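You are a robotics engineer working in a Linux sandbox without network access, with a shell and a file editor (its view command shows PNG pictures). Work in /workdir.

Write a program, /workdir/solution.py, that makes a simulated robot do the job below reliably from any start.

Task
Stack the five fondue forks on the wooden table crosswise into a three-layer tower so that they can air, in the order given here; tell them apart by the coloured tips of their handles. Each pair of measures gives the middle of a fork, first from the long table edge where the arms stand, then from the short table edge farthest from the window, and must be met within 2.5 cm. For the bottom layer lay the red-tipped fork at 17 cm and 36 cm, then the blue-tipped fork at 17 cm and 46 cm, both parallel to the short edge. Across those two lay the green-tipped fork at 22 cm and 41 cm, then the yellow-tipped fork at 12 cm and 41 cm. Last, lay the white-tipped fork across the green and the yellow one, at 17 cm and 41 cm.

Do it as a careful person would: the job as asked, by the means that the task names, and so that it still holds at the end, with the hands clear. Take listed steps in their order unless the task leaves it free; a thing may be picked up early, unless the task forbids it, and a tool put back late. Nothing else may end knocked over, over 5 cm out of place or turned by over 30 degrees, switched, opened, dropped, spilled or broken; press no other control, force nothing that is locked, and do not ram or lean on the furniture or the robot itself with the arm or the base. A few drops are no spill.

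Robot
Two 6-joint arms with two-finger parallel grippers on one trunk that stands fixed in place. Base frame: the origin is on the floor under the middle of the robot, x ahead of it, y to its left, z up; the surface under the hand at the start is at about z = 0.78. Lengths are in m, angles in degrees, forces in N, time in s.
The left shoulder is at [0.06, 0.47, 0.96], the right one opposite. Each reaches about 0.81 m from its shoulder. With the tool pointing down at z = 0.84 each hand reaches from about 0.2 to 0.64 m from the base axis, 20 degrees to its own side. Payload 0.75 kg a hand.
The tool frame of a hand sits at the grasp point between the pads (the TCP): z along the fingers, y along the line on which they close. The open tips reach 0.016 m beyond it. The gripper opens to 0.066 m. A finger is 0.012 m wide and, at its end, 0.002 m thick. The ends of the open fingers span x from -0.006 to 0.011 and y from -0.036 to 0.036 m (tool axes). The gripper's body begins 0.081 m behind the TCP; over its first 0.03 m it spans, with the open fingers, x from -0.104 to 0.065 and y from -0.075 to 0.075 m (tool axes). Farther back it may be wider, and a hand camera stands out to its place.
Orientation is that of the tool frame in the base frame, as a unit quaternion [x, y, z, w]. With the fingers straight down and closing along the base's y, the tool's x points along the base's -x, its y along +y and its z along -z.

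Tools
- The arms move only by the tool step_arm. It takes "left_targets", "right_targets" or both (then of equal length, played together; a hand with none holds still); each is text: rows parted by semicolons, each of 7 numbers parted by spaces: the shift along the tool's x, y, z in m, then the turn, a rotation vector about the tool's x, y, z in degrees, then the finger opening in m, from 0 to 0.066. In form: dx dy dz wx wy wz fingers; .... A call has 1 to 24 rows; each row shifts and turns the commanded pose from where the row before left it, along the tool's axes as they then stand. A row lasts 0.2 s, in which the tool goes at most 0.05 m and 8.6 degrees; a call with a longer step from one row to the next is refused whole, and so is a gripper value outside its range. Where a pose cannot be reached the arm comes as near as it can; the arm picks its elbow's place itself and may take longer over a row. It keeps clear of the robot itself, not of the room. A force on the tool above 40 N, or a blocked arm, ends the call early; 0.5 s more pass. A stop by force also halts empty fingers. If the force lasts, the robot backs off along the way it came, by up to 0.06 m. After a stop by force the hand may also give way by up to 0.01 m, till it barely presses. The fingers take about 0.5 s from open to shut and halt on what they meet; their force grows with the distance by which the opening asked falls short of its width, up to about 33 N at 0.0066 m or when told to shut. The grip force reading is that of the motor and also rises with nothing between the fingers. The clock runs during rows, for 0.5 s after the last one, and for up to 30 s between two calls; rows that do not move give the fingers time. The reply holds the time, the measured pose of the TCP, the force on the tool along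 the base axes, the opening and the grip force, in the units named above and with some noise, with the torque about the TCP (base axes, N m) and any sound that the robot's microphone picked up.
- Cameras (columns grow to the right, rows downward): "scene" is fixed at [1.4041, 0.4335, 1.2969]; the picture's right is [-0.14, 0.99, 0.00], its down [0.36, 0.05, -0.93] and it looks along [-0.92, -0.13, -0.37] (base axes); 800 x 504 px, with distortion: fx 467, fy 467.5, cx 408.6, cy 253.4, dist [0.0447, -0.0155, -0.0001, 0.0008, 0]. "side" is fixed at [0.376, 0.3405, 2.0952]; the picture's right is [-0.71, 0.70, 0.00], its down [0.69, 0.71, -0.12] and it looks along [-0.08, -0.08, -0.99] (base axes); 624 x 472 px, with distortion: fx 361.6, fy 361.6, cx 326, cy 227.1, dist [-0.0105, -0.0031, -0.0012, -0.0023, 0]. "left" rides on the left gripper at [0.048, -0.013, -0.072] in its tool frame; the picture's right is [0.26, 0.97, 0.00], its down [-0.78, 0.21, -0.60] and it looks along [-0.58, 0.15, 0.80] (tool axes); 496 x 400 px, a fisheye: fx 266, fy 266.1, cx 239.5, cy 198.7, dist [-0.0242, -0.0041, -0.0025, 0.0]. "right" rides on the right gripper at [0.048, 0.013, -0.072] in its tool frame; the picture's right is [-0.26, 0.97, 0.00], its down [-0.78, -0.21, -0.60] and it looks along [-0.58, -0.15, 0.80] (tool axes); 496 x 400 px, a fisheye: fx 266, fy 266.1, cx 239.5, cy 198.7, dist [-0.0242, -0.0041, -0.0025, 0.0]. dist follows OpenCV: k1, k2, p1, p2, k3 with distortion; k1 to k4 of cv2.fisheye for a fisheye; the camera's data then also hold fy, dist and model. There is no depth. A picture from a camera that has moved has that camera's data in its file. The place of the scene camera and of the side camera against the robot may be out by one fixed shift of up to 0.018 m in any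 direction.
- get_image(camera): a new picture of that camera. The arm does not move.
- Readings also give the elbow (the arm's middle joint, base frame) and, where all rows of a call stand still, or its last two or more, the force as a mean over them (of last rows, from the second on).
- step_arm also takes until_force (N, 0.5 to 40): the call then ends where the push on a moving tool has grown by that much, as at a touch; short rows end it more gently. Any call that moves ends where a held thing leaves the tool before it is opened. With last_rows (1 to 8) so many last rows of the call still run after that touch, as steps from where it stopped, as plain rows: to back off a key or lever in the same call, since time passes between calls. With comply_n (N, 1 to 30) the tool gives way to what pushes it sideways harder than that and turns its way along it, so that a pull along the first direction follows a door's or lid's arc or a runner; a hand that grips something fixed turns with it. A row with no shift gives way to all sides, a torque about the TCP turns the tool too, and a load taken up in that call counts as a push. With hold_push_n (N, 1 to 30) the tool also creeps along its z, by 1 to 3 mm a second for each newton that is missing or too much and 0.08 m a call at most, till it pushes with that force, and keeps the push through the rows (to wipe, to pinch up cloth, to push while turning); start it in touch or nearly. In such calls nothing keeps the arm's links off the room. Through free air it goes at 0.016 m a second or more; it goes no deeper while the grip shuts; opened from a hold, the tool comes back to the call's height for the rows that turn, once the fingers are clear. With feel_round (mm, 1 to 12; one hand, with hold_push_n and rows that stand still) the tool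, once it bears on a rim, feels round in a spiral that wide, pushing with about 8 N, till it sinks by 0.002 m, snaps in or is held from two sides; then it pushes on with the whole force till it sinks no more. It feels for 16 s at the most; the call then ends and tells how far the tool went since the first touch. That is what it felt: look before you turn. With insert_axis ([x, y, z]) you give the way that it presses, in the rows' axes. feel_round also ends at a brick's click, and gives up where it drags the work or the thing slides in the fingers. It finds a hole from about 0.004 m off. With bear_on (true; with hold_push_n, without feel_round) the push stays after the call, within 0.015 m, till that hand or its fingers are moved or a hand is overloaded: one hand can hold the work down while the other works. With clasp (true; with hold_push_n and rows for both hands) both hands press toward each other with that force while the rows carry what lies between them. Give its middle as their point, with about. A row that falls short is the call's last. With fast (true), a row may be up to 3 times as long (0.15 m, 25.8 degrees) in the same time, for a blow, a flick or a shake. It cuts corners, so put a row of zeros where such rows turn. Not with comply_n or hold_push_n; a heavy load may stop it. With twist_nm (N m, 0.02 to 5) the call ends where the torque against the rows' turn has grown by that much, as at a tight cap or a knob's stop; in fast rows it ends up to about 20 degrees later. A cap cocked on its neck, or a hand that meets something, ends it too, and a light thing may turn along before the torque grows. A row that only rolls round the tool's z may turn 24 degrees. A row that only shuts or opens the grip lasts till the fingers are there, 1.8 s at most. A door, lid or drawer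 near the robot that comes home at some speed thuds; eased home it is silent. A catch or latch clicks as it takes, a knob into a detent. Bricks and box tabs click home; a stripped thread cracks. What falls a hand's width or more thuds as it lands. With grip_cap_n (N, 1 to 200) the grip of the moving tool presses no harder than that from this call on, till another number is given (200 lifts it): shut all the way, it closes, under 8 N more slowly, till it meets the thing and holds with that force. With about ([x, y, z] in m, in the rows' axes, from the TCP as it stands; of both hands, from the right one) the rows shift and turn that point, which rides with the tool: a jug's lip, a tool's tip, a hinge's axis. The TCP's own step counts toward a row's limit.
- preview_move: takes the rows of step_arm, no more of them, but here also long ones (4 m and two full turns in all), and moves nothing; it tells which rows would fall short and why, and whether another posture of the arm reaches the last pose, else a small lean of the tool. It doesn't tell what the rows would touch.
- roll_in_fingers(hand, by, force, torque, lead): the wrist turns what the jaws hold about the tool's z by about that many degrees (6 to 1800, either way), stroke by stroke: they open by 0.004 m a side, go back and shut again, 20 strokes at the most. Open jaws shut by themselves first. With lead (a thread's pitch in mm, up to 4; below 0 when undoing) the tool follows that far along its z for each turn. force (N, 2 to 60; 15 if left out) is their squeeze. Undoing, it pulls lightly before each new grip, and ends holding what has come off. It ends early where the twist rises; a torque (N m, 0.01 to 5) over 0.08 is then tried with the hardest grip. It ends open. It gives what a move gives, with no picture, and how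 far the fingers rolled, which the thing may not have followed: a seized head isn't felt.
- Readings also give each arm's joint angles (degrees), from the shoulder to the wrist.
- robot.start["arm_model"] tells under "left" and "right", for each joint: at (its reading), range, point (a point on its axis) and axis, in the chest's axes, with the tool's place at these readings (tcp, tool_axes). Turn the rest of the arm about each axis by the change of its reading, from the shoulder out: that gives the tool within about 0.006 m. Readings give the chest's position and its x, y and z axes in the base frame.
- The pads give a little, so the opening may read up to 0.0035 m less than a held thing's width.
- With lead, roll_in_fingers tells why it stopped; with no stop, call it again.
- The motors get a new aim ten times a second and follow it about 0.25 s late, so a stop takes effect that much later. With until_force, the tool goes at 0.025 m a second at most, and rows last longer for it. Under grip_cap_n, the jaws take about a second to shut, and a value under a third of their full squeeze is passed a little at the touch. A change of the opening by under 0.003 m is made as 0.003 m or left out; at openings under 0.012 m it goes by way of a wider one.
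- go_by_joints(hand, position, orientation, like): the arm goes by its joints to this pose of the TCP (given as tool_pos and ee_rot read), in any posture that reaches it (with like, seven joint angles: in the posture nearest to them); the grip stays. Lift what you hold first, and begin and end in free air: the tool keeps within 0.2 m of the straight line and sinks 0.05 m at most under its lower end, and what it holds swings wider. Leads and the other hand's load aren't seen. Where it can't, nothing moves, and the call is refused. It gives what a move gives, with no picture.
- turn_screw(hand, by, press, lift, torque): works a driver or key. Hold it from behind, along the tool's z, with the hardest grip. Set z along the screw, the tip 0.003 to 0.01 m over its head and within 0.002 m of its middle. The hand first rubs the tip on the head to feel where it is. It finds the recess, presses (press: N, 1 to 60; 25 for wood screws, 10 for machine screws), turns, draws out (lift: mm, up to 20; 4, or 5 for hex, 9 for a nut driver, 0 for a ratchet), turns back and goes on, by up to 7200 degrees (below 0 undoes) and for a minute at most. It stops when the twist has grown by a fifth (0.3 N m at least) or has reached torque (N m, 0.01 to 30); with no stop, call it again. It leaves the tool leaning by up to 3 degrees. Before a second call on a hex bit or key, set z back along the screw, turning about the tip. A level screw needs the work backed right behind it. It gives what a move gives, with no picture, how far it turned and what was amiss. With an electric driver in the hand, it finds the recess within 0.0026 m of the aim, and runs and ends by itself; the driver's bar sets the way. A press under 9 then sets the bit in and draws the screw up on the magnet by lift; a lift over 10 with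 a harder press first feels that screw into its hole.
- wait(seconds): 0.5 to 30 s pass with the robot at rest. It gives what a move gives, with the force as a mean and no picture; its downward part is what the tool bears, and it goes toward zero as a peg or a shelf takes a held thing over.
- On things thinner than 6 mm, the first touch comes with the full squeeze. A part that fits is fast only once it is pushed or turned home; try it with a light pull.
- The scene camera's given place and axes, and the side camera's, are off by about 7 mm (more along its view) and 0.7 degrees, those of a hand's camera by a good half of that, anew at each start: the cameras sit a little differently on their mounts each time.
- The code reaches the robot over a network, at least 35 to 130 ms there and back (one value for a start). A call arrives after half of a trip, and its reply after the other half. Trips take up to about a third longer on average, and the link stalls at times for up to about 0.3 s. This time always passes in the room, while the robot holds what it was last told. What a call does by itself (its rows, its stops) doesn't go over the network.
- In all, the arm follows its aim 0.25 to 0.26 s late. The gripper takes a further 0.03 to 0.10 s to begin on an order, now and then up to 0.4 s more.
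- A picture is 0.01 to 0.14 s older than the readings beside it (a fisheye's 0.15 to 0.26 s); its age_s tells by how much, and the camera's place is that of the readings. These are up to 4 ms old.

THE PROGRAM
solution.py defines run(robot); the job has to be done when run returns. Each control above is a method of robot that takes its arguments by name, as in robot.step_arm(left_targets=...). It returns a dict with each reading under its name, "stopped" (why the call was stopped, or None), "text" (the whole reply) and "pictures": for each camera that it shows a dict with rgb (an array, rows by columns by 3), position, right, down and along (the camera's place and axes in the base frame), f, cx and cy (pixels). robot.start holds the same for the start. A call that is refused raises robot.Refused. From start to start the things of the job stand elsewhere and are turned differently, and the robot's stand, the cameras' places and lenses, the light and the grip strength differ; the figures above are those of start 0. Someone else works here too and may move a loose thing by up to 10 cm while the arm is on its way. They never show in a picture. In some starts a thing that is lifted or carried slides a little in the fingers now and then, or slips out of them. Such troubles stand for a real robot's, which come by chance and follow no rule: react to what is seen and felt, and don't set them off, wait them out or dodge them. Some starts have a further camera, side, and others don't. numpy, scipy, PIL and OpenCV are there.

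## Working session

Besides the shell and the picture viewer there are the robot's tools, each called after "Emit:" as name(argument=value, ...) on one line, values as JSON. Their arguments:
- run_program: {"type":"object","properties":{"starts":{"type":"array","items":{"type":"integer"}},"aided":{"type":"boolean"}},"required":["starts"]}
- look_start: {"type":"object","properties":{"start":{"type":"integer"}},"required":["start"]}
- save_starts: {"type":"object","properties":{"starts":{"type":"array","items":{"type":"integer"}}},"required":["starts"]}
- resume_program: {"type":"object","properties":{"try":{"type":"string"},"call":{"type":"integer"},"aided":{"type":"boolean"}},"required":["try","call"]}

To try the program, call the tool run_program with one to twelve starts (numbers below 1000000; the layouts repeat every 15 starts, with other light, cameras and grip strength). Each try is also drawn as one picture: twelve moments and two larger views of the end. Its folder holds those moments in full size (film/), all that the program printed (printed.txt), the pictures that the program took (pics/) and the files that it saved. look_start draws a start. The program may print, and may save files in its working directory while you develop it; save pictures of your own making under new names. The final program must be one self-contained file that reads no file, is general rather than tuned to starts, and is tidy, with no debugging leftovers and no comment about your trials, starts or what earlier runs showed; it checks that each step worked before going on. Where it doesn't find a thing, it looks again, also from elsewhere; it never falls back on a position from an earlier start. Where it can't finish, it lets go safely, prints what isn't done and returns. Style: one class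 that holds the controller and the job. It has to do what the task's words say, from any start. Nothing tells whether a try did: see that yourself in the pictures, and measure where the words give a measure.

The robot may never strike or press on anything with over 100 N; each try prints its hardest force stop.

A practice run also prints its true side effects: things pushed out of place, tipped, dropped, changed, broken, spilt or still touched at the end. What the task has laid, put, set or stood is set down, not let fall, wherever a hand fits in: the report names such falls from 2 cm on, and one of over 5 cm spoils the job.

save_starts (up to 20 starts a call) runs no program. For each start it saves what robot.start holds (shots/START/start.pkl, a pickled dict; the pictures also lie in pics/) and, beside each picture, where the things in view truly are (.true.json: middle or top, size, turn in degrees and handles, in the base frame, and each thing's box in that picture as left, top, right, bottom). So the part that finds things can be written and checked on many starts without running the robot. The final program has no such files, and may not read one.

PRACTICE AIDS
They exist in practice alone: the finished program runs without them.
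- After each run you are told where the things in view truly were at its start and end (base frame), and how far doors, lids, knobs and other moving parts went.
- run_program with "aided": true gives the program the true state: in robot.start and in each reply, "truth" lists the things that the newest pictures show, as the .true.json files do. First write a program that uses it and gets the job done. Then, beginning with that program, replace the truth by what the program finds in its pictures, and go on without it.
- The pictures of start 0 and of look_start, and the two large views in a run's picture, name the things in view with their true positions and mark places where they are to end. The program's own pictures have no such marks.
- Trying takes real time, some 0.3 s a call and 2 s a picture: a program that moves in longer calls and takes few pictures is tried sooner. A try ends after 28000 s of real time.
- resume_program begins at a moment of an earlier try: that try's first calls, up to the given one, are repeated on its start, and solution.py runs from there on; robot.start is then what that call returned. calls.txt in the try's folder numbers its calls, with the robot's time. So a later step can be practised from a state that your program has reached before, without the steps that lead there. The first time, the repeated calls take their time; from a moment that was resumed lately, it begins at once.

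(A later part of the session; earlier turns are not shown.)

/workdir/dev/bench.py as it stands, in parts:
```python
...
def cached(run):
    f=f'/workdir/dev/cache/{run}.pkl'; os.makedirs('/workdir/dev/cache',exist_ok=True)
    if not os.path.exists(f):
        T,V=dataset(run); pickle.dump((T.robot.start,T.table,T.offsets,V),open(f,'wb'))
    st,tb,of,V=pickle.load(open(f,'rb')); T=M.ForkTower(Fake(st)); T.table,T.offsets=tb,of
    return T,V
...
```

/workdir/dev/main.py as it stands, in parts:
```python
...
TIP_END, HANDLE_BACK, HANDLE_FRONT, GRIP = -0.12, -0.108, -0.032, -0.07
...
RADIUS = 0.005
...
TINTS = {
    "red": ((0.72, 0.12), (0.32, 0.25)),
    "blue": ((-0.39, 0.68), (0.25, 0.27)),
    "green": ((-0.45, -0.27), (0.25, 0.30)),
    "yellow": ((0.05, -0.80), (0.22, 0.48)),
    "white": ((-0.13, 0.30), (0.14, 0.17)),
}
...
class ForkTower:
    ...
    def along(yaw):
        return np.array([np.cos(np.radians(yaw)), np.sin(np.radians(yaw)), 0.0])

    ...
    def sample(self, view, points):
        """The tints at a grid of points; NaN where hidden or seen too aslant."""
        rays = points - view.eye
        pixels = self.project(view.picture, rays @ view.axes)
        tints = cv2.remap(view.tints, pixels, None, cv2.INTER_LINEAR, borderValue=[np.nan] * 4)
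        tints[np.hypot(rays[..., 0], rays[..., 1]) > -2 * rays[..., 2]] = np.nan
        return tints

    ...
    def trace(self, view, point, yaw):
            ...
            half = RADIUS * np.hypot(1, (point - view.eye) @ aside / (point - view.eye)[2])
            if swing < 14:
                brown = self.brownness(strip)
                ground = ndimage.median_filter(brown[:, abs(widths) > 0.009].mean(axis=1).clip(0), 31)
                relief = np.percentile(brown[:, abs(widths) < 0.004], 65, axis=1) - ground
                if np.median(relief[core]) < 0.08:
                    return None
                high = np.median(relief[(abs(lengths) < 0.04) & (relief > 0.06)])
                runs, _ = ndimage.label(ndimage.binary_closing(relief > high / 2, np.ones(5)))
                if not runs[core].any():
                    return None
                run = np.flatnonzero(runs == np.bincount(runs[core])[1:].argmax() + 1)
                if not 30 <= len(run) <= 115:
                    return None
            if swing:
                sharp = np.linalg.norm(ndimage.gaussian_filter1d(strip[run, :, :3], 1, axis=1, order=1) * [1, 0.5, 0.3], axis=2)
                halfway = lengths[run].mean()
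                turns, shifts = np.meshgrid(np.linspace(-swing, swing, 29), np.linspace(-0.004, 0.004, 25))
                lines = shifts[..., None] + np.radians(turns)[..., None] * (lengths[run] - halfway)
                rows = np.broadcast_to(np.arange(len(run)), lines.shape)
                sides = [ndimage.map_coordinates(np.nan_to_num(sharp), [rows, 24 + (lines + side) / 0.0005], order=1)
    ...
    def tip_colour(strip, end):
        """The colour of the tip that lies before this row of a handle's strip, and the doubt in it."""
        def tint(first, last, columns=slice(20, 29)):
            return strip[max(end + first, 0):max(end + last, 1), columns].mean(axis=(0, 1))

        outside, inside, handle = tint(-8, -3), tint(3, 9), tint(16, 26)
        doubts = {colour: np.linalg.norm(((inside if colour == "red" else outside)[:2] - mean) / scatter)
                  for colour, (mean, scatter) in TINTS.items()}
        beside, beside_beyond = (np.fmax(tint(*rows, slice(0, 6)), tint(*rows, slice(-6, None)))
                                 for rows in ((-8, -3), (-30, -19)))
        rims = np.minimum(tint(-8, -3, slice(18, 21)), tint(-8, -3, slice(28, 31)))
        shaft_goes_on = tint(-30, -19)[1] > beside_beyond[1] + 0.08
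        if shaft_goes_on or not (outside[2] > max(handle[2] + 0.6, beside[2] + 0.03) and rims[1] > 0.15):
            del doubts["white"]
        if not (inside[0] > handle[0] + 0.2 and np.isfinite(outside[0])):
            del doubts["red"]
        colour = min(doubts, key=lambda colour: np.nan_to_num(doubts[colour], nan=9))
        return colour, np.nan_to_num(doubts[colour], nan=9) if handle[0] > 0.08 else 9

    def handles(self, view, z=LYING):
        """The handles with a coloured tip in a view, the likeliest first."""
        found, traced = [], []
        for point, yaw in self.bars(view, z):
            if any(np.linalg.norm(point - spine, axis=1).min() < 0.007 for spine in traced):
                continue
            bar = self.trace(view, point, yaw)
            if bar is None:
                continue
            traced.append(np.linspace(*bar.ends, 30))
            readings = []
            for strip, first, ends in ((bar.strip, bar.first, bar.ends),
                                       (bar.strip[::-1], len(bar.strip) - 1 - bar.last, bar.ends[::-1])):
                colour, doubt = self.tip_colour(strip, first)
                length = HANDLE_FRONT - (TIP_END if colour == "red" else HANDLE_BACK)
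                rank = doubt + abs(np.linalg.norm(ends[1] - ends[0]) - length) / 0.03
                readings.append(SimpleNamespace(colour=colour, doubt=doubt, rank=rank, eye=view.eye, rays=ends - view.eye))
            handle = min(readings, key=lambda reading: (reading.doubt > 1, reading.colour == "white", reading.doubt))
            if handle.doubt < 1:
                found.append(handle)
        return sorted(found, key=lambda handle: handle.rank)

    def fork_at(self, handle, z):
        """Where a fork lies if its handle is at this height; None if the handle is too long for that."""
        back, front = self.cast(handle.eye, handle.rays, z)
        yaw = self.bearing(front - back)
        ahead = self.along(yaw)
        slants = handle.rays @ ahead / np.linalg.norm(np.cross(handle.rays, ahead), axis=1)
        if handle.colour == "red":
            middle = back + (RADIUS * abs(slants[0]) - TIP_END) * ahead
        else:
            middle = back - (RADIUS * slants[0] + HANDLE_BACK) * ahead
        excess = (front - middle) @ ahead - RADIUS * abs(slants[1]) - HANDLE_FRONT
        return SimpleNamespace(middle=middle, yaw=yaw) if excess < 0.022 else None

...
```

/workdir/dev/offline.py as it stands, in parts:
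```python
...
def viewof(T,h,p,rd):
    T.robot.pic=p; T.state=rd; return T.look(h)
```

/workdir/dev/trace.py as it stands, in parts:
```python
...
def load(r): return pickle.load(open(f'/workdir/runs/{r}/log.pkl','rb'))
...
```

```bash
cd /workdir/dev; export OMP_NUM_THREADS=1; cat bench.py runs.txt; cat stats.py | head -60; cat t5.py; cat replay.py; cat offline.py
```

```text
from replay import *
from det2 import logpics
from common import truth
import itertools, os, multiprocessing as mp, cv2
cv2.setNumThreads(1)
COL=M.ORDER
def Z(T,v): return T.pose(v.h)[2] if v.rd[v.h+'_opening']<0.015 else M.LYING
def HH(T,view,v):
    H={}
    for h in T.handles(view,Z(T,v)):
        f=T.fork_at(h,max(Z(T,v),v.forks[h.colour]['centre'][2]))
        if f and min(f.middle[:2]-T.table[:2])>0.01: H.setdefault(h.colour,h)
    return H
def initial(s):
    F,c=truth(s%15)
    return dict(zip(['red','blue','white','green','yellow'],sorted([t for t in F if t['yaw']==0],key=lambda t:t['centre'][1])+sorted([t for t in F if t['yaw']!=0],key=lambda t:t['centre'][0]))),c
def assign(last,tr):
    F=[t for t in tr or [] if 'fork' in t['name']]
    best=min(itertools.combinations(COL,len(F)),key=lambda cs:sum(min(0.1,np.linalg.norm(np.subtract(f['centre'],last[c]['centre']))) for c,f in zip(cs,F)))
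    last.update(zip(best,F)); return dict(last)
def dataset(run):
    s=int(run.split('start')[1]); last,c=initial(s)
    if run.startswith('004'):
        st,P=logpics(f'../runs/{run}/log.pkl'); T=M.ForkTower(Fake(st))
        use=[('right','site1 1.00'),('right','site1 0.83'),('right','site0 0.83'),('right','site4 1.00'),('right','site4 0.83'),('left','site0 1.00'),('left','site3 1.00'),('left','site3 0.83')]
        for k,(hh,tg) in enumerate(use):
            h,tag,p,tr,rd=[x for x in P if x[0]==hh and x[1]==tg][0]
            v=viewof(T,h,p,rd); v.edges=[T.edge_rays(v,e,0.2 if k==0 else 0.05) for e in(0,1)]; T.surveys.append(v); T.adjust()
        V=[NS(h=h,p=p,rd=rd,truth=tr,stack=[tag]) for h,tag,p,tr,rd in P]
    else: T,V=replay(run)
    for v in V: v.forks=assign(last,v.truth)
    T.surveys=[]
    return T,V
def cached(run):
    f=f'/workdir/dev/cache/{run}.pkl'; os.makedirs('/workdir/dev/cache',exist_ok=True)
    if not os.path.exists(f):
        T,V=dataset(run); pickle.dump((T.robot.start,T.table,T.offsets,V),open(f,'wb'))
    st,tb,of,V=pickle.load(open(f,'rb')); T=M.ForkTower(Fake(st)); T.table,T.offsets=tb,of
    return T,V
def one(run):
    T,V=cached(run); out=[]
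    for k,v in enumerate(V,1):
        view=viewof(T,v.h,v.p,v.rd); H=HH(T,view,v); held=v.rd[v.h+'_opening']<0.015
        for c,t in v.forks.items():
            a=T.along(t['yaw']); mid=np.array(t['centre'])
            f=T.fork_at(H[c],mid[2]) if c in H else None
            if f is not None and abs(T.wrap(f.yaw-t['yaw']))>90 and not (abs(t['yaw'])<20 or abs(t['yaw']-90)<20): a=-a
            pts=mid+np.linspace(-0.125,-0.065,13)[:,None,None]*a+np.array([-0.008,0,0.008])[:,None]*np.cross([0,0,1],a)
            vis=np.isfinite(T.sample(view,pts)).all() if not held else mid[2]>0.81; d=np.linalg.norm(pts[6,1]-view.eye)
            e=None if f is None else ((f.middle-mid)@a*1000,((f.middle-0.07*T.along(f.yaw))-(mid-0.07*a))@np.cross([0,0,1],a)*1000,(f.yaw-t['yaw']+90)%180-90)
            out.append((run,k,c,vis,d,e,held))
    return out
if __name__=='__main__':
    runs=sys.argv[1:] or open('/workdir/dev/runs.txt').read().split()
    with mp.Pool(2) as p: R=sum(p.map(one,runs,1),[])
    pickle.dump(R,open('bench.pkl','wb'))
    for lo,hi in((0,.14),(.14,.22),(.22,.32),(.32,.45)):
        S=[r for r in R if r[3] and lo<=r[4]<hi]; E=np.array([r[5] for r in S if r[5] is not None]).reshape(-1,3)
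        print(lo,hi,'found %d/%d'%(len(E),len(S)),'p50',np.percentile(abs(E),50,axis=0).round(1),'p95',np.percentile(abs(E),95,axis=0).round(1),{c:sum(r[2]==c and r[5] is None for r in S) for c in COL})
    print('missed',[(r[0][:3]+r[0][9:],r[1],r[2][0]) for r in R if r[3] and r[4]<.22 and r[5] is None][:60])
    print('wrong',[(r[0][:3]+r[0][9:],r[1],r[2][0],int(r[3]),round(float(r[4]),2),np.round(r[5]).astype(int).tolist()) for r in R if r[5] is not None and (not r[6] or r[3]) and (np.hypot(*r[5][:2])>12+40*r[4] or abs(r[5][2])>5)][:40])
004_start0 004_start3 005_start9 006_start0 006_start3 006_start9
from bench import *
def st(run):
    T,V=cached(run); out=[]
    for k,v in enumerate(V,1):
        if run in('005_start0','005_start3') and k>22: break
        view=viewof(T,v.h,v.p,v.rd); traced=[]
        rgb=cv2.GaussianBlur(v.p['rgb'].astype(np.float32),(0,0),0.6); lg=np.log(rgb+12); m=np.isfinite(view.tints[...,0])
        wood=np.array([np.median((lg[...,0]-lg[...,1]-view.tints[...,0])[m]),np.median((lg[...,2]-lg[...,1]-view.tints[...,1])[m]),np.median((lg[...,1]-view.tints[...,2])[m])])
        for point,yaw in T.bars(view,Z(T,v)):
            if any(np.linalg.norm(point - spine, axis=1).min() < 0.007 for spine in traced): continue
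            bar=T.trace(view,point,yaw)
            if bar is None: continue
            traced.append(np.linspace(*bar.ends,30))
            for c,t in v.forks.items():
                a=T.along(t['yaw']); mid=np.array(t['centre'])
                d=(bar.ends-mid)@a; l=(bar.ends-mid)@np.cross([0,0,1],a)
                if abs(l).max()<0.014 and -0.14<d.min() and d.max()<-0.015:
                    s,f,e=(bar.strip,bar.first,bar.last) if d[0]<d[1] else (bar.strip[::-1],260-bar.last,260-bar.first)
                    out.append(NS(run=run,k=k,c=c,strip=s.astype(np.float16),first=f,last=e,wood=wood,d=np.linalg.norm(bar.ends[0]-view.eye),back=d.min(),front=d.max()))
    return out
if __name__=='__main__':
    with mp.Pool(2) as p: R=sum(p.map(st,sys.argv[1:] or open('runs.txt').read().split(),1),[])
    pickle.dump(R,open('stats.pkl','wb')); print(len(R))
import pickle,numpy as np,warnings
warnings.simplefilter('ignore')
np.set_printoptions(precision=2,suppress=True,linewidth=200)
R=pickle.load(open('stats.pkl','rb'))
def q(n,X):
    X=np.array(X,float); X=X[np.isfinite(X).all(1)]; print('%-14s'%n,len(X),*[np.percentile(X[:,i],[0,2,10,50,90,98,100]) for i in range(X.shape[1])])
t=lambda r,a,b,c=slice(20,29):r.strip[max(a,0):b,c,:3].astype(float).mean((0,1))
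q('wood',[r.wood for r in R])
q('handle',[t(r,r.first+16,r.last-3) for r in R])
q('flank',[t(r,r.first+16,r.last-3,s) for r in R for s in(slice(0,6),slice(-6,None))])
q('shaft',[t(r,r.last+3,r.last+8) for r in R])
for c in 'red blue green yellow white'.split():
    S=[r for r in R if r.c==c and abs(r.back+(0.12 if c=='red' else 0.108))<0.012]
    q(c,[t(r,r.first+3,r.first+9) if c=='red' else t(r,r.first-8,r.first-3) for r in S])
    if c in('white','blue'): q(c+' abs',[t(r,r.first-8,r.first-3)+r.wood for r in S])
print()
def feats(s,e):
    s=s.astype(float)
    t=lambda a,b,c=slice(20,29):s[max(e+a,0):max(e+b,1),c,:3].mean((0,1))
    fl=lambda a,b:(t(a,b,slice(0,6)),t(a,b,slice(-6,None)))
    o=t(-8,-3); rims=np.minimum(t(-8,-3,slice(18,21)),t(-8,-3,slice(28,31)))
    far=s[max(e-30,0):max(e-19,1),14:35,1].mean(0); 
    return [o[1],rims[1],o[2]-np.fmax(*fl(-8,-3))[2],o[2]-t(16,26)[2],np.nan_to_num(far.max()-np.fmax(*fl(-30,-19))[1])]
W=[feats(r.strip,r.first) for r in R if r.c=='white' and abs(r.back+.108)<.012]
S=[feats(r.strip[::-1],260-r.last) for r in R]
q('white',W); q('shaft',S); q('shaft>.17',[s for s in S if s[0]>.17])
print(np.array([s for s in S if s[0]>.17 and s[1]>0.11]))
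for w in(0,0.05,0.1,0.15,0.2,0.3):
    f=lambda x:x[0]-w*x[2]
    C=np.array([f(t(r,r.first+16,r.last-3))-max(f(t(r,r.first+16,r.last-3,s)) for s in(slice(0,6),slice(-6,None))) for r in R]); C=C[np.isfinite(C)]
    print(w,np.percentile(C,[0,1,5,50])*100,np.percentile(C,[0,1,5])/np.median(C))
from offline import *
from trace import load
def replay(r,cal=True):
    L=load(r); T=M.ForkTower(Fake(L[0][1])); out=[]; rd=L[0][1]
    for e in L:
        if e[0]=='leave' and e[1][-1]=='measure_table' and cal: T.table=e[3]['table'];T.offsets=e[3]['offsets']
        if e[0]=='step_arm': rd=e[3]
        if e[0]=='get_image': h=e[2]['camera']; out.append(NS(h=h,p=e[3]['pictures'][h],rd=rd,stack=e[1],truth=e[3].get('truth')))
    return T,out
import numpy as np, pickle, sys, importlib
sys.path.insert(0,'/workdir/dev')
import main as M
from types import SimpleNamespace as NS
class Fake:
    Refused=KeyError
    def __init__(s,start): s.start=start
    def get_image(s,camera): return {'pictures':{camera:s.pic}}
def viewof(T,h,p,rd):
    T.robot.pic=p; T.state=rd; return T.look(h)
```

```bash
cd /workdir/dev; export OMP_NUM_THREADS=1; cp main.py main_v4.py; R="$(ls ../runs | grep 007)"; time python bench.py $R
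```

```text
0 0.14 found 126/135 p50 [2.5 2.  0.4] p95 [6.4 5.2 1.1] {'red': 6, 'blue': 0, 'green': 0, 'yellow': 2, 'white': 1}
0.14 0.22 found 174/183 p50 [2.4 1.8 0.3] p95 [5.6 4.6 1. ] {'red': 1, 'blue': 4, 'green': 0, 'yellow': 2, 'white': 2}
0.22 0.32 found 245/250 p50 [2.2 2.1 0.3] p95 [6.6 6.8 1.3] {'red': 4, 'blue': 0, 'green': 1, 'yellow': 0, 'white': 0}
0.32 0.45 found 66/81 p50 [2.3 3.  0.4] p95 [5.8 9.9 1. ] {'red': 2, 'blue': 4, 'green': 6, 'yellow': 0, 'white': 3}
missed [('0071', 11, 'w'), ('00710', 20, 'y'), ('00711', 13, 'r'), ('00712', 9, 'r'), ('00712', 12, 'r'), ('00713', 10, 'b'), ('00713', 11, 'b'), ('00713', 12, 'r'), ('0072', 10, 'b'), ('0072', 11, 'b'), ('0072', 15, 'r'), ('0072', 18, 'w'), ('0075', 2, 'y'), ('0075', 12, 'r'), ('0076', 15, 'r'), ('0077', 35, 'w'), ('0077', 39, 'y'), ('0078', 24, 'y')]
wrong [('00710', 5, 'r', 1, 0.33, [-2, -8, -11]), ('0072', 17, 'y', 0, 0.7, [558, -65, -8]), ('0074', 26, 'y', 0, 0.44, [473, -194, 0]), ('0075', 29, 'y', 0, 0.55, [480, -194, 3]), ('0076', 32, 'y', 0, 0.47, [464, -191, 7])]
real	1m13.671s
user	2m17.499s
sys	0m1.440s
```

```bash
cd /workdir/dev; export OMP_NUM_THREADS=1; python - <<'E'
s=open('main.py').read()
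def rep(a,b):
    global s
    assert s.count(a)==1,(s.count(a),a)
    s=s.replace(a,b)
rep('''    "yellow": ((0.05, -0.80), (0.22, 0.48)),
    "white": ((-0.13, 0.30), (0.14, 0.17)),''','''    "yellow": ((0.05, -0.85), (0.22, 0.48)),
    "white": ((-0.14, 0.33), (0.15, 0.19)),''')
rep('''                runs, _ = ndimage.label(ndimage.binary_closing(relief > high / 2, np.ones(5)))
''','''                redness = np.nan_to_num(strip[:, 20:29, 0].mean(axis=1))
                redness -= np.median(redness[core])
                red_tip = redness > max(0.2, redness[abs(lengths) < 0.07].max() / 2)
                runs, _ = ndimage.label(ndimage.binary_closing(relief > high / 2, np.ones(5)) & ~red_tip)
''')
a=s.index('        outside, inside, handle = tint(-8, -3)'); b=s.index('    def handles(')
s=s[:a]+'''        tip, handle = tint(-8, -3), tint(8, 18)
        beside, beside_beyond = (np.fmax(tint(*rows, slice(0, 6)), tint(*rows, slice(-6, None)))
                                 for rows in ((-8, -3), (-30, -19)))
        rims = np.minimum(tint(-8, -3, slice(18, 21)), tint(-8, -3, slice(28, 31)))
        shaft_goes_on = tint(-30, -19)[1] > beside_beyond[1] + 0.08
        possible = {
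            "red": tip[0] > handle[0] + 0.2,
            "blue": tip[2] < 0.05,
            "green": True,
            "yellow": tip[2] > handle[2] + 0.4,
            "white": tip[2] > max(handle[2] + 0.6, beside[2] + 0.03) and rims[1] > 0.15 and not shaft_goes_on,
        }
        doubts = {colour: np.nan_to_num(np.linalg.norm((tip[:2] - mean) / scatter), nan=9)
                  for colour, (mean, scatter) in TINTS.items() if possible[colour]}
        colour = min(doubts, key=doubts.get)
        return colour, doubts[colour] if handle[0] > 0.08 else 9

'''+s[b:]
rep('''                length = HANDLE_FRONT - (TIP_END if colour == "red" else HANDLE_BACK)
                rank = doubt + abs(np.linalg.norm(ends[1] - ends[0]) - length) / 0.03
''','''                rank = doubt + abs(np.linalg.norm(ends[1] - ends[0]) - (HANDLE_FRONT - HANDLE_BACK)) / 0.03
''')
rep('''        if handle.colour == "red":
            middle = back + (RADIUS * abs(slants[0]) - TIP_END) * ahead
        else:
            middle = back - (RADIUS * slants[0] + HANDLE_BACK) * ahead
''','''        middle = back - (RADIUS * slants[0] + HANDLE_BACK) * ahead
''')
open('main.py','w').write(s)
E
R="$(ls ../runs | grep 007)"; time python bench.py $R; python bench.py
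```

```text
0 0.14 found 129/135 p50 [2.5 1.9 0.4] p95 [6.7 4.9 1.1] {'red': 0, 'blue': 0, 'green': 0, 'yellow': 3, 'white': 3}
0.14 0.22 found 174/183 p50 [2.2 1.8 0.3] p95 [5.5 4.6 1. ] {'red': 0, 'blue': 4, 'green': 0, 'yellow': 3, 'white': 2}
0.22 0.32 found 249/250 p50 [2.1 2.1 0.3] p95 [6.2 6.8 1.3] {'red': 0, 'blue': 0, 'green': 1, 'yellow': 0, 'white': 0}
0.32 0.45 found 68/81 p50 [2.1 3.  0.3] p95 [4.6 9.9 1.9] {'red': 0, 'blue': 4, 'green': 6, 'yellow': 0, 'white': 3}
missed [('0071', 11, 'w'), ('00710', 20, 'y'), ('00713', 10, 'b'), ('00713', 11, 'b'), ('00713', 26, 'y'), ('0072', 10, 'b'), ('0072', 11, 'b'), ('0072', 18, 'w'), ('0072', 31, 'w'), ('0075', 2, 'y'), ('0076', 22, 'y'), ('0077', 35, 'w'), ('0077', 39, 'y'), ('0078', 24, 'y'), ('0078', 28, 'w')]
wrong [('00710', 5, 'r', 1, 0.33, [-1, -9, -12]), ('0072', 17, 'y', 0, 0.7, [558, -65, -8])]
0 0.14 found 69/78 p50 [3.8 2.6 0.6] p95 [7.8 4.6 1.1] {'red': 0, 'blue': 0, 'green': 8, 'yellow': 0, 'white': 1}
0.14 0.22 found 126/127 p50 [3.7 3.1 0.3] p95 [7.2 6.6 1. ] {'red': 0, 'blue': 0, 'green': 1, 'yellow': 0, 'white': 0}
0.22 0.32 found 131/137 p50 [2.7 3.6 0.4] p95 [ 7.4 13.3  1.1] {'red': 2, 'blue': 1, 'green': 2, 'yellow': 1, 'white': 0}
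0.32 0.45 found 64/68 p50 [2.5 4.4 0.4] p95 [ 7.2 16.7  1.8] {'red': 0, 'blue': 0, 'green': 2, 'yellow': 0, 'white': 2}
missed [('0043', 21, 'g'), ('0059', 74, 'g'), ('0059', 87, 'g'), ('0059', 96, 'g'), ('0059', 100, 'g'), ('0059', 104, 'g'), ('0059', 108, 'g'), ('0059', 112, 'g'), ('0059', 116, 'g'), ('0060', 28, 'w')]
wrong [('0059', 55, 'g', 1, 0.29, [-30, -13, 1]), ('0063', 5, 'r', 1, 0.34, [-4, 3, -8]), ('0069', 6, 'r', 1, 0.34, [-4, -7, 8]), ('0069', 34, 'b', 0, 0.19, [-2, -8, -7])]
real	1m5.810s
user	2m6.459s
sys	0m0.947s
```

```bash
cd /workdir/dev; export OMP_NUM_THREADS=1; cat show.py; python show.py 0059:74 00713:26 0072:31 0076:22 0078:28 0078:24
```

```text
# show.py run:k[:colour] ... : picture with true forks (thin) and detections, and prints of every traced bar
from bench import *
BGR=dict(red=(255,0,0),blue=(0,80,255),green=(0,200,0),yellow=(255,255,0),white=(255,255,255))
ims=[];last=None
for a in sys.argv[1:]:
    run,k=a.split(':')[:2]; run=run if 'start' in run else run[:3]+'_start'+run[3:]
    if run!=last: T,V=cached(run); last=run
    v=V[int(k)-1]; view=viewof(T,v.h,v.p,v.rd); im=v.p['rgb'].copy(); px=lambda P:tuple(int(u) for u in T.project(v.p,(P-view.eye)@view.axes))
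    print(a,v.stack[-3:],T.pose(v.h).round(3)); traced=[]
    for point,yaw in T.bars(view,Z(T,v)):
        if any(np.linalg.norm(point - spine, axis=1).min() < 0.007 for spine in traced): continue
        bar=T.trace(view,point,yaw); cv2.circle(im,px(point),2,(255,0,255) if bar is None else (0,255,255),-1)
        if bar is None: continue
        traced.append(np.linspace(*bar.ends,30))
        o=[]
        for strip,first in((bar.strip,bar.first),(bar.strip[::-1],260-bar.last)):
            c,d=T.tip_colour(strip,first); o.append((c,round(float(d),1),strip[max(first-8,0):max(first-3,1),20:29].mean((0,1))[:3].round(2),strip[first+3:first+9,20:29].mean((0,1))[:1].round(2),strip[first+16:first+26,20:29].mean((0,1))[:1].round(2)))
        print('   ',bar.ends[:,:2].round(3).tolist(),bar.last-bar.first,*o)
        for e in bar.ends: cv2.circle(im,px(e),4,(0,255,255),1)
    for c,h in HH(T,view,v).items(): cv2.putText(im,c[0],px(h.eye+h.rays[0]),0,0.7,BGR[c],2)
    cv2.putText(im,a,(5,20),0,0.7,(255,255,0),2); ims.append(im)
while len(ims)%3 and len(ims)>3: ims.append(ims[0]*0)
cv2.imwrite('/workdir/v/o.png',np.vstack([np.hstack(ims[i:i+3]) for i in range(0,len(ims),3)])[...,::-1])
0059:74 ['advance', 'put', 'in_hand'] [ 0.443  0.393  0.823 90.829  1.348  1.557]
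    [[0.369, 0.321], [0.422, 0.321]] 53 ('green', 2.1, array([-0.07,  0.18,  0.1 ], dtype=float32), array([0.27], dtype=float32), array([0.27], dtype=float32)) ('green', 9.0, array([nan, nan, nan], dtype=float32), array([0.26], dtype=float32), array([0.27], dtype=float32))
    [[0.537, 0.404], [0.534, 0.46]] 56 ('yellow', 1.8, array([ 0.05, -0.  , -0.27], dtype=float32), array([0.1], dtype=float32), array([0.1], dtype=float32)) ('green', 9.0, array([nan, nan, nan], dtype=float32), array([nan], dtype=float32), array([0.1], dtype=float32))
    [[0.538, 0.349], [0.542, 0.392]] 44 ('green', 9.0, array([nan, nan, nan], dtype=float32), array([0.09], dtype=float32), array([0.11], dtype=float32)) ('yellow', 1.9, array([ 0.03,  0.06, -0.29], dtype=float32), array([0.06], dtype=float32), array([0.1], dtype=float32))
00713:26 ['advance', 'take'] [  0.653  -0.301   0.818  95.956 -20.037  -2.002]
    [[0.668, -0.319], [0.662, -0.252]] 67 ('green', 2.8, array([ 0.22, -0.02, -1.4 ], dtype=float32), array([0.18], dtype=float32), array([0.09], dtype=float32)) ('green', 9.0, array([-0.12,  0.25,  0.3 ], dtype=float32), array([0.06], dtype=float32), array([0.07], dtype=float32))
    [[0.734, -0.38], [0.753, -0.337]] 48 ('green', 9.0, array([nan, nan, nan], dtype=float32), array([0.16], dtype=float32), array([0.19], dtype=float32)) ('green', 2.1, array([ 0.02,  0.  , -1.81], dtype=float32), array([0.1], dtype=float32), array([0.19], dtype=float32))
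0072:31 ['advance', 'put', 'in_hand'] [ 0.349 -0.041  0.848  0.03  -9.634 -3.202]
    [[0.34, -0.07], [0.306, -0.07]] 34 ('green', 2.6, array([ 0.14,  0.1 , -0.51], dtype=float32), array([0.13], dtype=float32), array([0.1], dtype=float32)) ('green', 9.0, array([nan, nan, nan], dtype=float32), array([0.13], dtype=float32), array([0.09], dtype=float32))
    [[0.347, -0.11], [0.346, -0.064]] 46 ('yellow', 1.0, array([-0.02, -0.41,  0.08], dtype=float32), array([0.14], dtype=float32), array([0.14], dtype=float32)) ('green', 9.0, array([nan, nan, nan], dtype=float32), array([0.13], dtype=float32), array([0.13], dtype=float32))
0076:22 ['advance', 'take'] [ 0.377 -0.336  0.821 89.929 -0.552  0.054]
    [[0.319, -0.384], [0.323, -0.324]] 60 ('green', 9.0, array([nan, nan, nan], dtype=float32), array([0.21], dtype=float32), array([0.2], dtype=float32)) ('green', 9.0, array([nan, nan, nan], dtype=float32), array([0.17], dtype=float32), array([0.19], dtype=float32))
    [[0.496, -0.378], [0.5, -0.314]] 64 ('yellow', 1.0, array([ 0.27, -0.77, -1.38], dtype=float32), array([0.27], dtype=float32), array([0.28], dtype=float32)) ('green', 9.0, array([nan, nan, nan], dtype=float32), array([0.17], dtype=float32), array([0.21], dtype=float32))
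0078:28 ['advance', 'put', 'in_hand'] [ 0.35  -0.04   0.84  -0.072 -9.599 -3.13 ]
    [[0.347, -0.115], [0.346, -0.064]] 51 ('yellow', 1.0, array([-0.04, -0.39,  0.1 ], dtype=float32), array([0.18], dtype=float32), array([0.16], dtype=float32)) ('green', 9.0, array([nan, nan, nan], dtype=float32), array([0.17], dtype=float32), array([0.15], dtype=float32))
    [[0.305, -0.007], [0.347, -0.007]] 42 ('blue', 1.0, array([-0.25,  0.46, -0.33], dtype=float32), array([0.17], dtype=float32), array([0.15], dtype=float32)) ('green', 9.0, array([nan, nan, nan], dtype=float32), array([0.1], dtype=float32), array([0.15], dtype=float32))
    [[0.305, -0.071], [0.34, -0.071]] 35 ('red', 0.8, array([ 0.56, -0.04, -0.76], dtype=float32), array([0.24], dtype=float32), array([0.22], dtype=float32)) ('green', 2.8, array([ 0.19,  0.07, -0.51], dtype=float32), array([0.27], dtype=float32), array([0.22], dtype=float32))
0078:24 ['advance', 'put', 'in_hand'] [ 0.368 -0.113  0.864 90.21   3.078  1.089]
    [[0.325, -0.121], [0.355, -0.121]] 30 ('green', 9.0, array([-0.05,  0.12,  0.13], dtype=float32), array([0.18], dtype=float32), array([0.08], dtype=float32)) ('green', 9.0, array([nan, nan, nan], dtype=float32), array([nan], dtype=float32), array([0.11], dtype=float32))
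    [[0.367, -0.152], [0.366, -0.118]] 34 ('yellow', 1.2, array([-0.06, -0.35,  0.22], dtype=float32), array([0.21], dtype=float32), array([0.37], dtype=float32)) ('green', 9.0, array([nan, nan, nan], dtype=float32), array([0.45], dtype=float32), array([0.28], dtype=float32))
    [[0.412, -0.151], [0.412, -0.112]] 39 ('yellow', 1.2, array([-0.04, -0.29, -1.1 ], dtype=float32), array([0.3], dtype=float32), array([0.32], dtype=float32)) ('green', 9.0, array([nan, nan, nan], dtype=float32), array([0.24], dtype=float32), array([0.32], dtype=float32))
```

View /workdir/v/o.png

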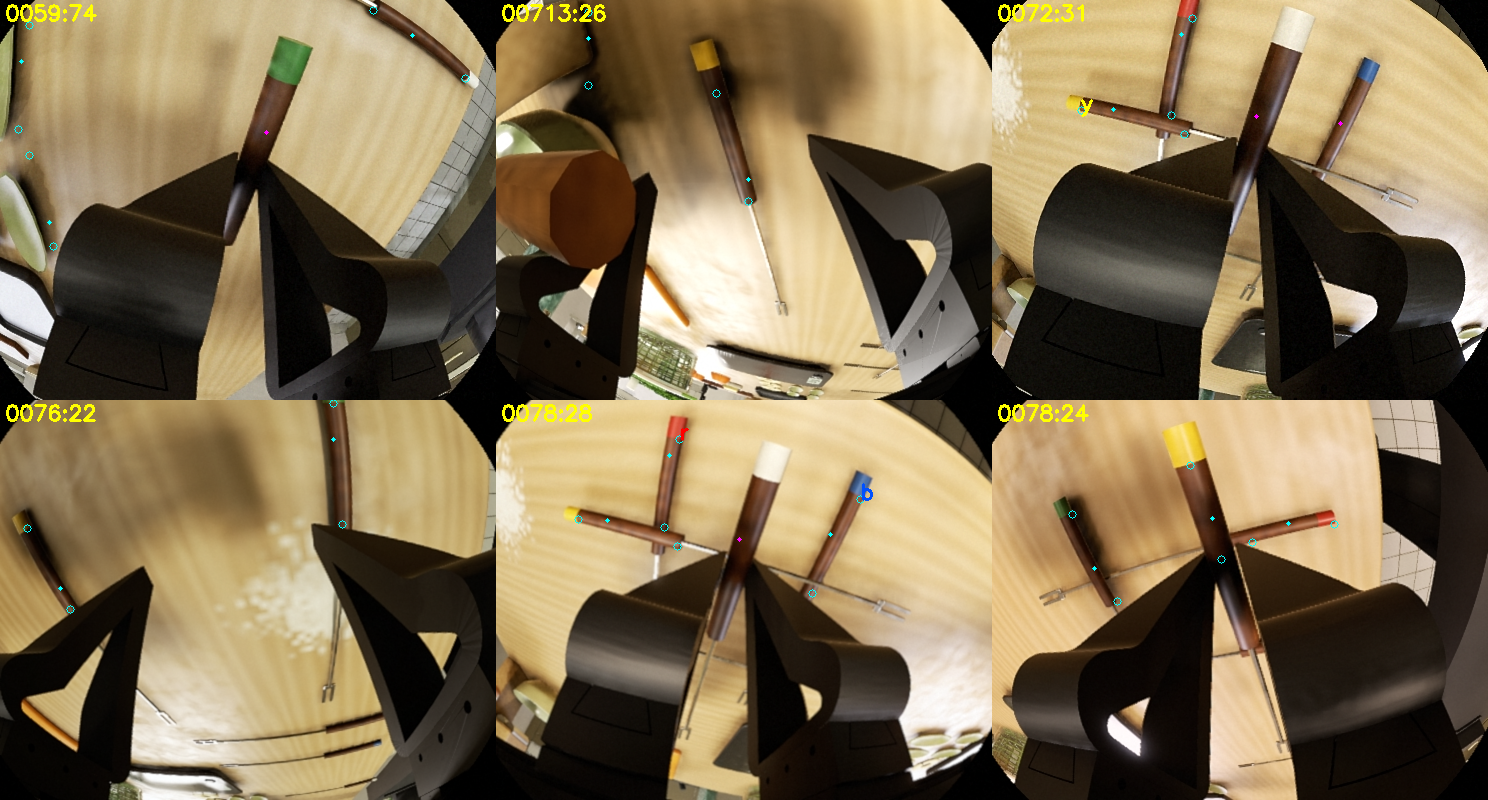

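```bash
cd /workdir/dev; export OMP_NUM_THREADS=1; cp main.py main_v5.py; cp main_v4.py main.py; python stats.py $(cat runs.txt) $(ls ../runs | grep 007); cp main_v5.py main.py; cat > t8.py <<'E'
import pickle,numpy as np,warnings
warnings.simplefilter('ignore')
np.set_printoptions(precision=2,suppress=True,linewidth=200)
R=pickle.load(open('stats.pkl','rb'))
for w in (0,0.1,0.2,0.3,0.4,0.6):
    A=[];B=[]
    for r in R:
        s=r.strip.astype(float)[:,20:29].mean(1); f=s[:,0]+w*s[:,2]
        if abs(r.back+(0.12 if r.c=='red' else 0.108))>0.012: continue
        core=np.nanmedian(f[116:145]); 
        if r.c=='red':
            A.append(np.nanmax(f[max(r.first,0):r.first+12])-core); B.append(np.nanmax(f[r.first+18:r.last-2])-core)
        else: B.append(np.nanmax(f[r.first+3:r.last-2])-core)
    A=np.array(A);B=np.array(B);A=A[np.isfinite(A)];B=B[np.isfinite(B)]
    print(w,len(A),np.percentile(A,[0,1,3,10,50]),len(B),np.percentile(B,[50,90,97,99,100]))
t=lambda r,a,b,c=slice(20,29):r.strip[max(a,0):b,c,:3].astype(float).mean((0,1))
def q(n,X):
    X=np.array(X,float); X=X[np.isfinite(X).all(1)]; print('%-14s'%n,len(X),*[np.percentile(X[:,i],[0,2,10,50,90,98,100]) for i in range(X.shape[1])])
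for c in 'red blue green yellow white'.split():
    S=[r for r in R if r.c==c and abs(r.back+(0.12 if c=='red' else 0.108))<0.012]
    q(c,[t(r,r.first+3,r.first+9) if c=='red' else t(r,r.first-8,r.first-3) for r in S])
q('handle',[t(r,r.first+16,r.last-3) for r in R])
E
python t8.py
```

```text
1290
0 271 [-0.01  0.09  0.29  0.36  0.49] 1179 [0.03 0.11 0.18 0.23 0.31]
0.1 271 [-0.    0.1   0.29  0.38  0.49] 1179 [0.03 0.08 0.12 0.15 0.31]
0.2 271 [0.01 0.12 0.31 0.38 0.5 ] 1179 [0.03 0.06 0.09 0.12 0.32]
0.3 271 [0.01 0.13 0.32 0.39 0.5 ] 1179 [0.04 0.09 0.12 0.15 0.33]
0.4 271 [0.03 0.16 0.34 0.4  0.51] 1179 [0.05 0.12 0.17 0.2  0.34]
0.6 271 [0.04 0.2  0.35 0.41 0.52] 1179 [0.08 0.19 0.28 0.35 0.51]
red            269 [0.19 0.22 0.53 0.68 0.81 0.9  1.16] [-0.12  0.03  0.06  0.12  0.17  0.19  0.21] [-1.76 -1.11 -0.91 -0.71 -0.56 -0.46 -0.2 ]
blue           276 [-0.53 -0.49 -0.48 -0.4  -0.32 -0.25 -0.19] [0.36 0.53 0.6  0.68 0.75 0.78 0.8 ] [-1.55 -0.73 -0.66 -0.45 -0.33 -0.23 -0.19]
green          218 [-0.6  -0.54 -0.51 -0.46 -0.35 -0.23  0.03] [-0.41 -0.37 -0.31 -0.22 -0.14 -0.08  0.06] [-1.87 -1.07 -0.9  -0.28 -0.05  0.02  0.04]
yellow         162 [-0.13 -0.06 -0.03  0.01  0.11  0.16  0.27] [-1.04 -0.96 -0.85 -0.65 -0.5  -0.4   0.21] [-1.38 -0.59 -0.32  0.03  0.18  0.22  0.23]
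white          205 [-0.21 -0.19 -0.14 -0.12 -0.09 -0.07 -0.04] [0.12 0.2  0.24 0.3  0.33 0.36 0.41] [-0.23 -0.04  0.15  0.25  0.32  0.36  0.46]
handle         1215 [0.05 0.13 0.16 0.21 0.27 0.33 0.44] [-0.32 -0.08 -0.02  0.05  0.11  0.15  0.23] [-2.42 -1.78 -1.28 -0.86 -0.66 -0.56 -0.28]
```

```bash
cd /workdir/dev; export OMP_NUM_THREADS=1; python - <<'E'
s=open('main.py').read()
def rep(a,b):
    global s
    assert s.count(a)==1,(s.count(a),a)
    s=s.replace(a,b)
rep('((0.05, -0.85), (0.22, 0.48))','((0.05, -0.78), (0.26, 0.48))')
rep('redness = np.nan_to_num(strip[:, 20:29, 0].mean(axis=1))','redness = np.nan_to_num(strip[:, 20:29].mean(axis=1) @ [1, 0, 0.2, 0])')
rep('if not 30 <= len(run) <= 115','if not 26 <= len(run) <= 105')
open('main.py','w').write(s)
E
ls ../runs | grep 007 >> runs.txt; time python bench.py; python show.py 0072:17 00713:10 0072:10
```

```text
0 0.14 found 212/213 p50 [2.7 2.1 0.4] p95 [7.  4.9 1.1] {'red': 0, 'blue': 0, 'green': 0, 'yellow': 1, 'white': 0}
0.14 0.22 found 301/310 p50 [2.6 2.2 0.3] p95 [6.9 6.1 1. ] {'red': 0, 'blue': 4, 'green': 1, 'yellow': 2, 'white': 2}
0.22 0.32 found 382/387 p50 [2.3 2.5 0.4] p95 [ 6.6 10.1  1.3] {'red': 1, 'blue': 1, 'green': 3, 'yellow': 0, 'white': 0}
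0.32 0.45 found 131/149 p50 [2.2 3.4 0.4] p95 [ 6.  15.2  1.6] {'red': 1, 'blue': 4, 'green': 8, 'yellow': 0, 'white': 5}
missed [('0043', 21, 'g'), ('0071', 11, 'w'), ('00710', 20, 'y'), ('00713', 10, 'b'), ('00713', 11, 'b'), ('0072', 10, 'b'), ('0072', 11, 'b'), ('0072', 18, 'w'), ('0075', 2, 'y'), ('0077', 39, 'y')]
wrong [('0059', 55, 'g', 1, 0.29, [-30, -13, 1]), ('0063', 5, 'r', 1, 0.34, [-1, 2, -8]), ('0069', 34, 'b', 0, 0.19, [-2, -8, -7]), ('00710', 5, 'r', 1, 0.33, [-1, -9, -12]), ('0072', 17, 'y', 0, 0.7, [558, -65, -8])]
0072:17 ['advance', 'take'] [ 0.33   0.208  0.881 -0.131  0.493  2.257]
    [[0.274, 0.319], [0.35, 0.32]] 76 ('white', 0.6, array([-0.09,  0.25,  0.22], dtype=float32), array([0.25], dtype=float32), array([0.25], dtype=float32)) ('yellow', 2.1, array([-0.05,  0.21, -0.22], dtype=float32), array([0.23], dtype=float32), array([0.25], dtype=float32))
    [[0.297, 0.209], [0.373, 0.21]] 76 ('blue', 0.2, array([-0.44,  0.66, -0.46], dtype=float32), array([0.23], dtype=float32), array([0.21], dtype=float32)) ('green', 2.1, array([ 0.03,  0.01, -0.32], dtype=float32), array([0.14], dtype=float32), array([0.18], dtype=float32))
    [[0.58, 0.279], [0.584, 0.312]] 33 ('yellow', 1.5, array([ 0.04, -0.05, -0.23], dtype=float32), array([0.1], dtype=float32), array([0.17], dtype=float32)) ('yellow', 0.7, array([ 0.04, -0.45, -1.02], dtype=float32), array([0.14], dtype=float32), array([0.16], dtype=float32))
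    [[0.529, 0.269], [0.521, 0.335]] 67 ('yellow', 1.5, array([ 0.07, -0.06, -0.28], dtype=float32), array([0.1], dtype=float32), array([0.16], dtype=float32)) ('yellow', 2.0, array([ 0.01,  0.17, -0.26], dtype=float32), array([0.08], dtype=float32), array([0.11], dtype=float32))
00713:10 ['advance', 'take'] [ 0.272  0.149  0.878  1.598  0.951 -1.425]
    [[0.232, 0.311], [0.304, 0.311]] 72 ('white', 0.4, array([-0.1 ,  0.27,  0.24], dtype=float32), array([0.26], dtype=float32), array([0.24], dtype=float32)) ('green', 9.0, array([nan, nan, nan], dtype=float32), array([0.2], dtype=float32), array([0.22], dtype=float32))
    [[0.241, 0.15], [0.317, 0.151]] 76 ('red', 0.2, array([ 0.69,  0.07, -0.63], dtype=float32), array([0.23], dtype=float32), array([0.23], dtype=float32)) ('yellow', 1.8, array([ 0.01,  0.06, -0.21], dtype=float32), array([0.18], dtype=float32), array([0.2], dtype=float32))
0072:10 ['advance', 'take'] [ 0.264  0.176  0.882  1.413  0.775 -3.829]
    [[0.275, 0.319], [0.309, 0.319]] 34 ('white', 0.6, array([-0.09,  0.23,  0.21], dtype=float32), array([0.23], dtype=float32), array([0.21], dtype=float32)) ('green', 9.0, array([nan, nan, nan], dtype=float32), array([0.19], dtype=float32), array([0.23], dtype=float32))
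    [[0.237, 0.178], [0.313, 0.178]] 76 ('red', 0.2, array([ 0.66,  0.12, -0.61], dtype=float32), array([0.2], dtype=float32), array([0.2], dtype=float32)) ('green', 2.2, array([ 0.02,  0.04, -0.41], dtype=float32), array([0.13], dtype=float32), array([0.13], dtype=float32))
real	1m51.524s
user	3m37.520s
sys	0m1.364s
```

View /workdir/v/o.png

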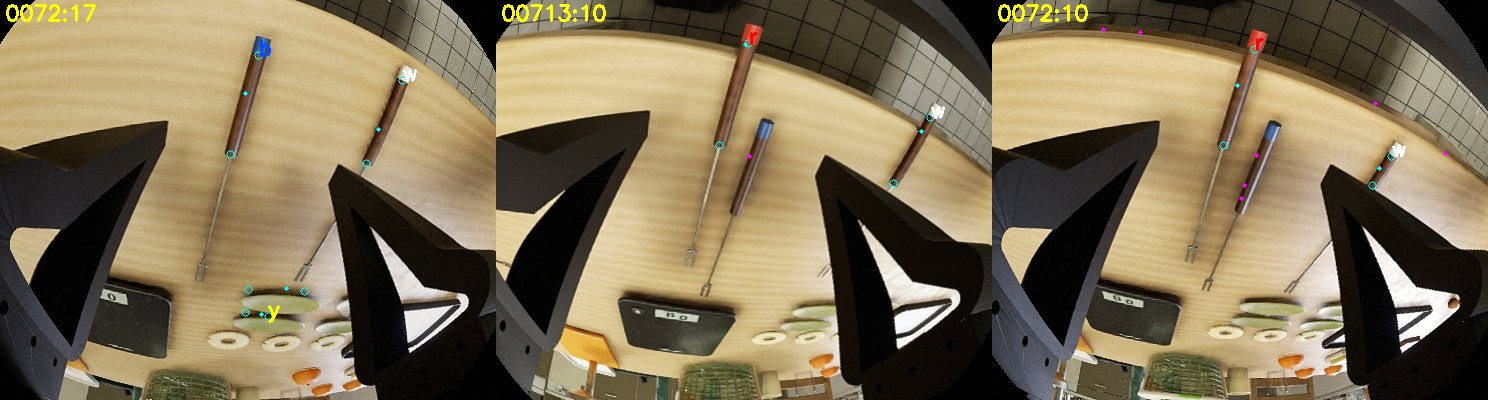

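```bash
cd /workdir/dev; export OMP_NUM_THREADS=1; cat > t9.py <<'E'
from bench import *
import warnings; warnings.simplefilter('ignore')
np.set_printoptions(precision=2,suppress=True,linewidth=220)
for run,k,c in (('007_start13',10,'blue'),('007_start2',10,'blue'),('007_start1',11,'white'),('007_start2',18,'white'),('007_start10',20,'yellow'),('007_start5',2,'yellow'),('004_start3',21,'green')):
    T,V=cached(run); v=V[k-1]; view=viewof(T,v.h,v.p,v.rd); t=v.forks[c]; a=T.along(t['yaw']); n=T.along(t['yaw']+90)
    g=np.array(t['centre'])+np.linspace(-0.095,-0.045,20)[:,None,None]*a+np.arange(-0.016,0.0161,0.0015)[:,None]*n
    s=np.nanmean(T.sample(view,g),0); print(run,k,c); print(s[:,:3].T)
E
python t9.py
```

```text
007_start13 10 blue
[[ 0.08  0.08  0.09  0.09  0.1   0.1   0.11  0.27  0.27  0.15  0.13  0.08  0.01  0.05  0.08  0.08  0.08  0.08  0.08  0.07  0.07  0.06]
 [-0.08 -0.08 -0.08 -0.08 -0.08 -0.07 -0.06 -0.24 -0.11  0.08  0.11  0.18  0.23  0.11 -0.02 -0.05 -0.06 -0.06 -0.06 -0.06 -0.06 -0.06]
 [-0.31 -0.33 -0.37 -0.42 -0.48 -0.53 -0.69 -1.29 -1.26 -0.81 -0.78 -0.7  -0.37 -0.52 -0.49 -0.45 -0.41 -0.36 -0.32 -0.28 -0.25 -0.23]]
007_start2 10 blue
[[ 0.1   0.1   0.1   0.1   0.1   0.1   0.15  0.32  0.25  0.14  0.1  -0.04 -0.08  0.    0.06  0.06  0.06  0.06  0.06  0.05  0.05  0.04]
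 [-0.08 -0.09 -0.08 -0.08 -0.08 -0.07 -0.11 -0.28 -0.07  0.1   0.21  0.34  0.35  0.22  0.08  0.06  0.05  0.05  0.05  0.05  0.04  0.04]
 [-0.48 -0.51 -0.55 -0.62 -0.69 -0.74 -1.03 -1.6  -1.34 -0.95 -0.93 -0.36 -0.11 -0.52 -0.55 -0.5  -0.47 -0.43 -0.39 -0.35 -0.32 -0.3 ]]
007_start1 11 white
[[ 0.37  0.36  0.31  0.25  0.22  0.2   0.13  0.05 -0.01 -0.04 -0.05 -0.06 -0.06 -0.05 -0.05 -0.06 -0.06 -0.06 -0.06 -0.06 -0.06 -0.06]
 [-0.36 -0.26 -0.14 -0.04  0.02  0.05  0.13  0.19  0.22  0.22  0.22  0.21  0.21  0.21  0.21  0.21  0.21  0.21  0.21  0.21  0.21  0.21]
 [-1.58 -1.43 -1.18 -0.91 -0.74 -0.68 -0.51 -0.25 -0.04  0.1   0.15  0.15  0.15  0.16  0.16  0.16  0.16  0.16  0.16  0.16  0.16  0.15]]
007_start2 18 white
[[ 0.03  0.04  0.06  0.09  0.14  0.3   0.48  0.42  0.37  0.29  0.24  0.21  0.15  0.08  0.02 -0.02 -0.02 -0.02 -0.02 -0.02 -0.02 -0.02]
 [-0.05 -0.06 -0.06 -0.08 -0.12 -0.2  -0.34 -0.31 -0.23 -0.1  -0.    0.07  0.18  0.22  0.18  0.15  0.13  0.13  0.13  0.13  0.13  0.13]
 [-0.09 -0.14 -0.25 -0.53 -1.01 -1.59 -1.94 -1.62 -1.35 -1.07 -0.87 -0.79 -0.64 -0.48 -0.26 -0.01  0.01  0.01  0.02  0.03  0.03  0.03]]
007_start10 20 yellow
[[ 0.05  0.04  0.04  0.04  0.07  0.16  0.17  0.18  0.18  0.28  0.32  0.28  0.2   0.13  0.09  0.1   0.09  0.07  0.05  0.05  0.04  0.03]
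 [-0.04 -0.03 -0.02  0.02  0.03 -0.    0.04  0.03  0.04  0.02  0.11  0.18  0.14  0.12  0.09 -0.06 -0.12 -0.07 -0.03 -0.02 -0.01 -0.01]
 [-0.31 -0.33 -0.36 -0.39 -0.63 -1.01 -1.09 -1.2  -1.35 -1.78 -2.1  -2.26 -2.06 -2.04 -2.11 -1.78 -1.32 -0.84 -0.55 -0.44 -0.36 -0.3 ]]
007_start5 2 yellow
[[ 0.05  0.05  0.05  0.05  0.05  0.11  0.2   0.18  0.18  0.21  0.33  0.38  0.24  0.16  0.13  0.1   0.08  0.07  0.06  0.06  0.06  0.06]
 [-0.    0.    0.    0.01  0.03  0.01  0.01  0.07  0.05  0.01 -0.1  -0.11 -0.05 -0.08 -0.11 -0.1  -0.05 -0.02 -0.01 -0.01 -0.01 -0.01]
 [-0.26 -0.28 -0.3  -0.32 -0.34 -0.68 -1.08 -1.05 -1.15 -1.38 -1.86 -2.18 -1.99 -1.97 -1.81 -1.48 -1.13 -0.79 -0.57 -0.45 -0.39 -0.35]]
004_start3 21 green
[[ 0.06  0.06  0.05  0.05  0.04  0.03  0.06  0.17  0.16  0.16  0.25  0.34  0.28  0.16  0.12  0.08  0.04  0.07  0.14  0.11  0.08  0.07]
 [ 0.    0.    0.01  0.02  0.04  0.06  0.06 -0.01  0.07  0.07  0.02  0.04  0.18  0.22  0.21  0.2   0.22  0.13 -0.03 -0.07 -0.03 -0.  ]
 [-0.28 -0.29 -0.3  -0.3  -0.3  -0.3  -0.53 -1.08 -1.08 -1.18 -1.59 -2.1  -2.32 -2.39 -2.39 -2.18 -2.41 -2.28 -1.84 -1.28 -0.88 -0.64]]
```

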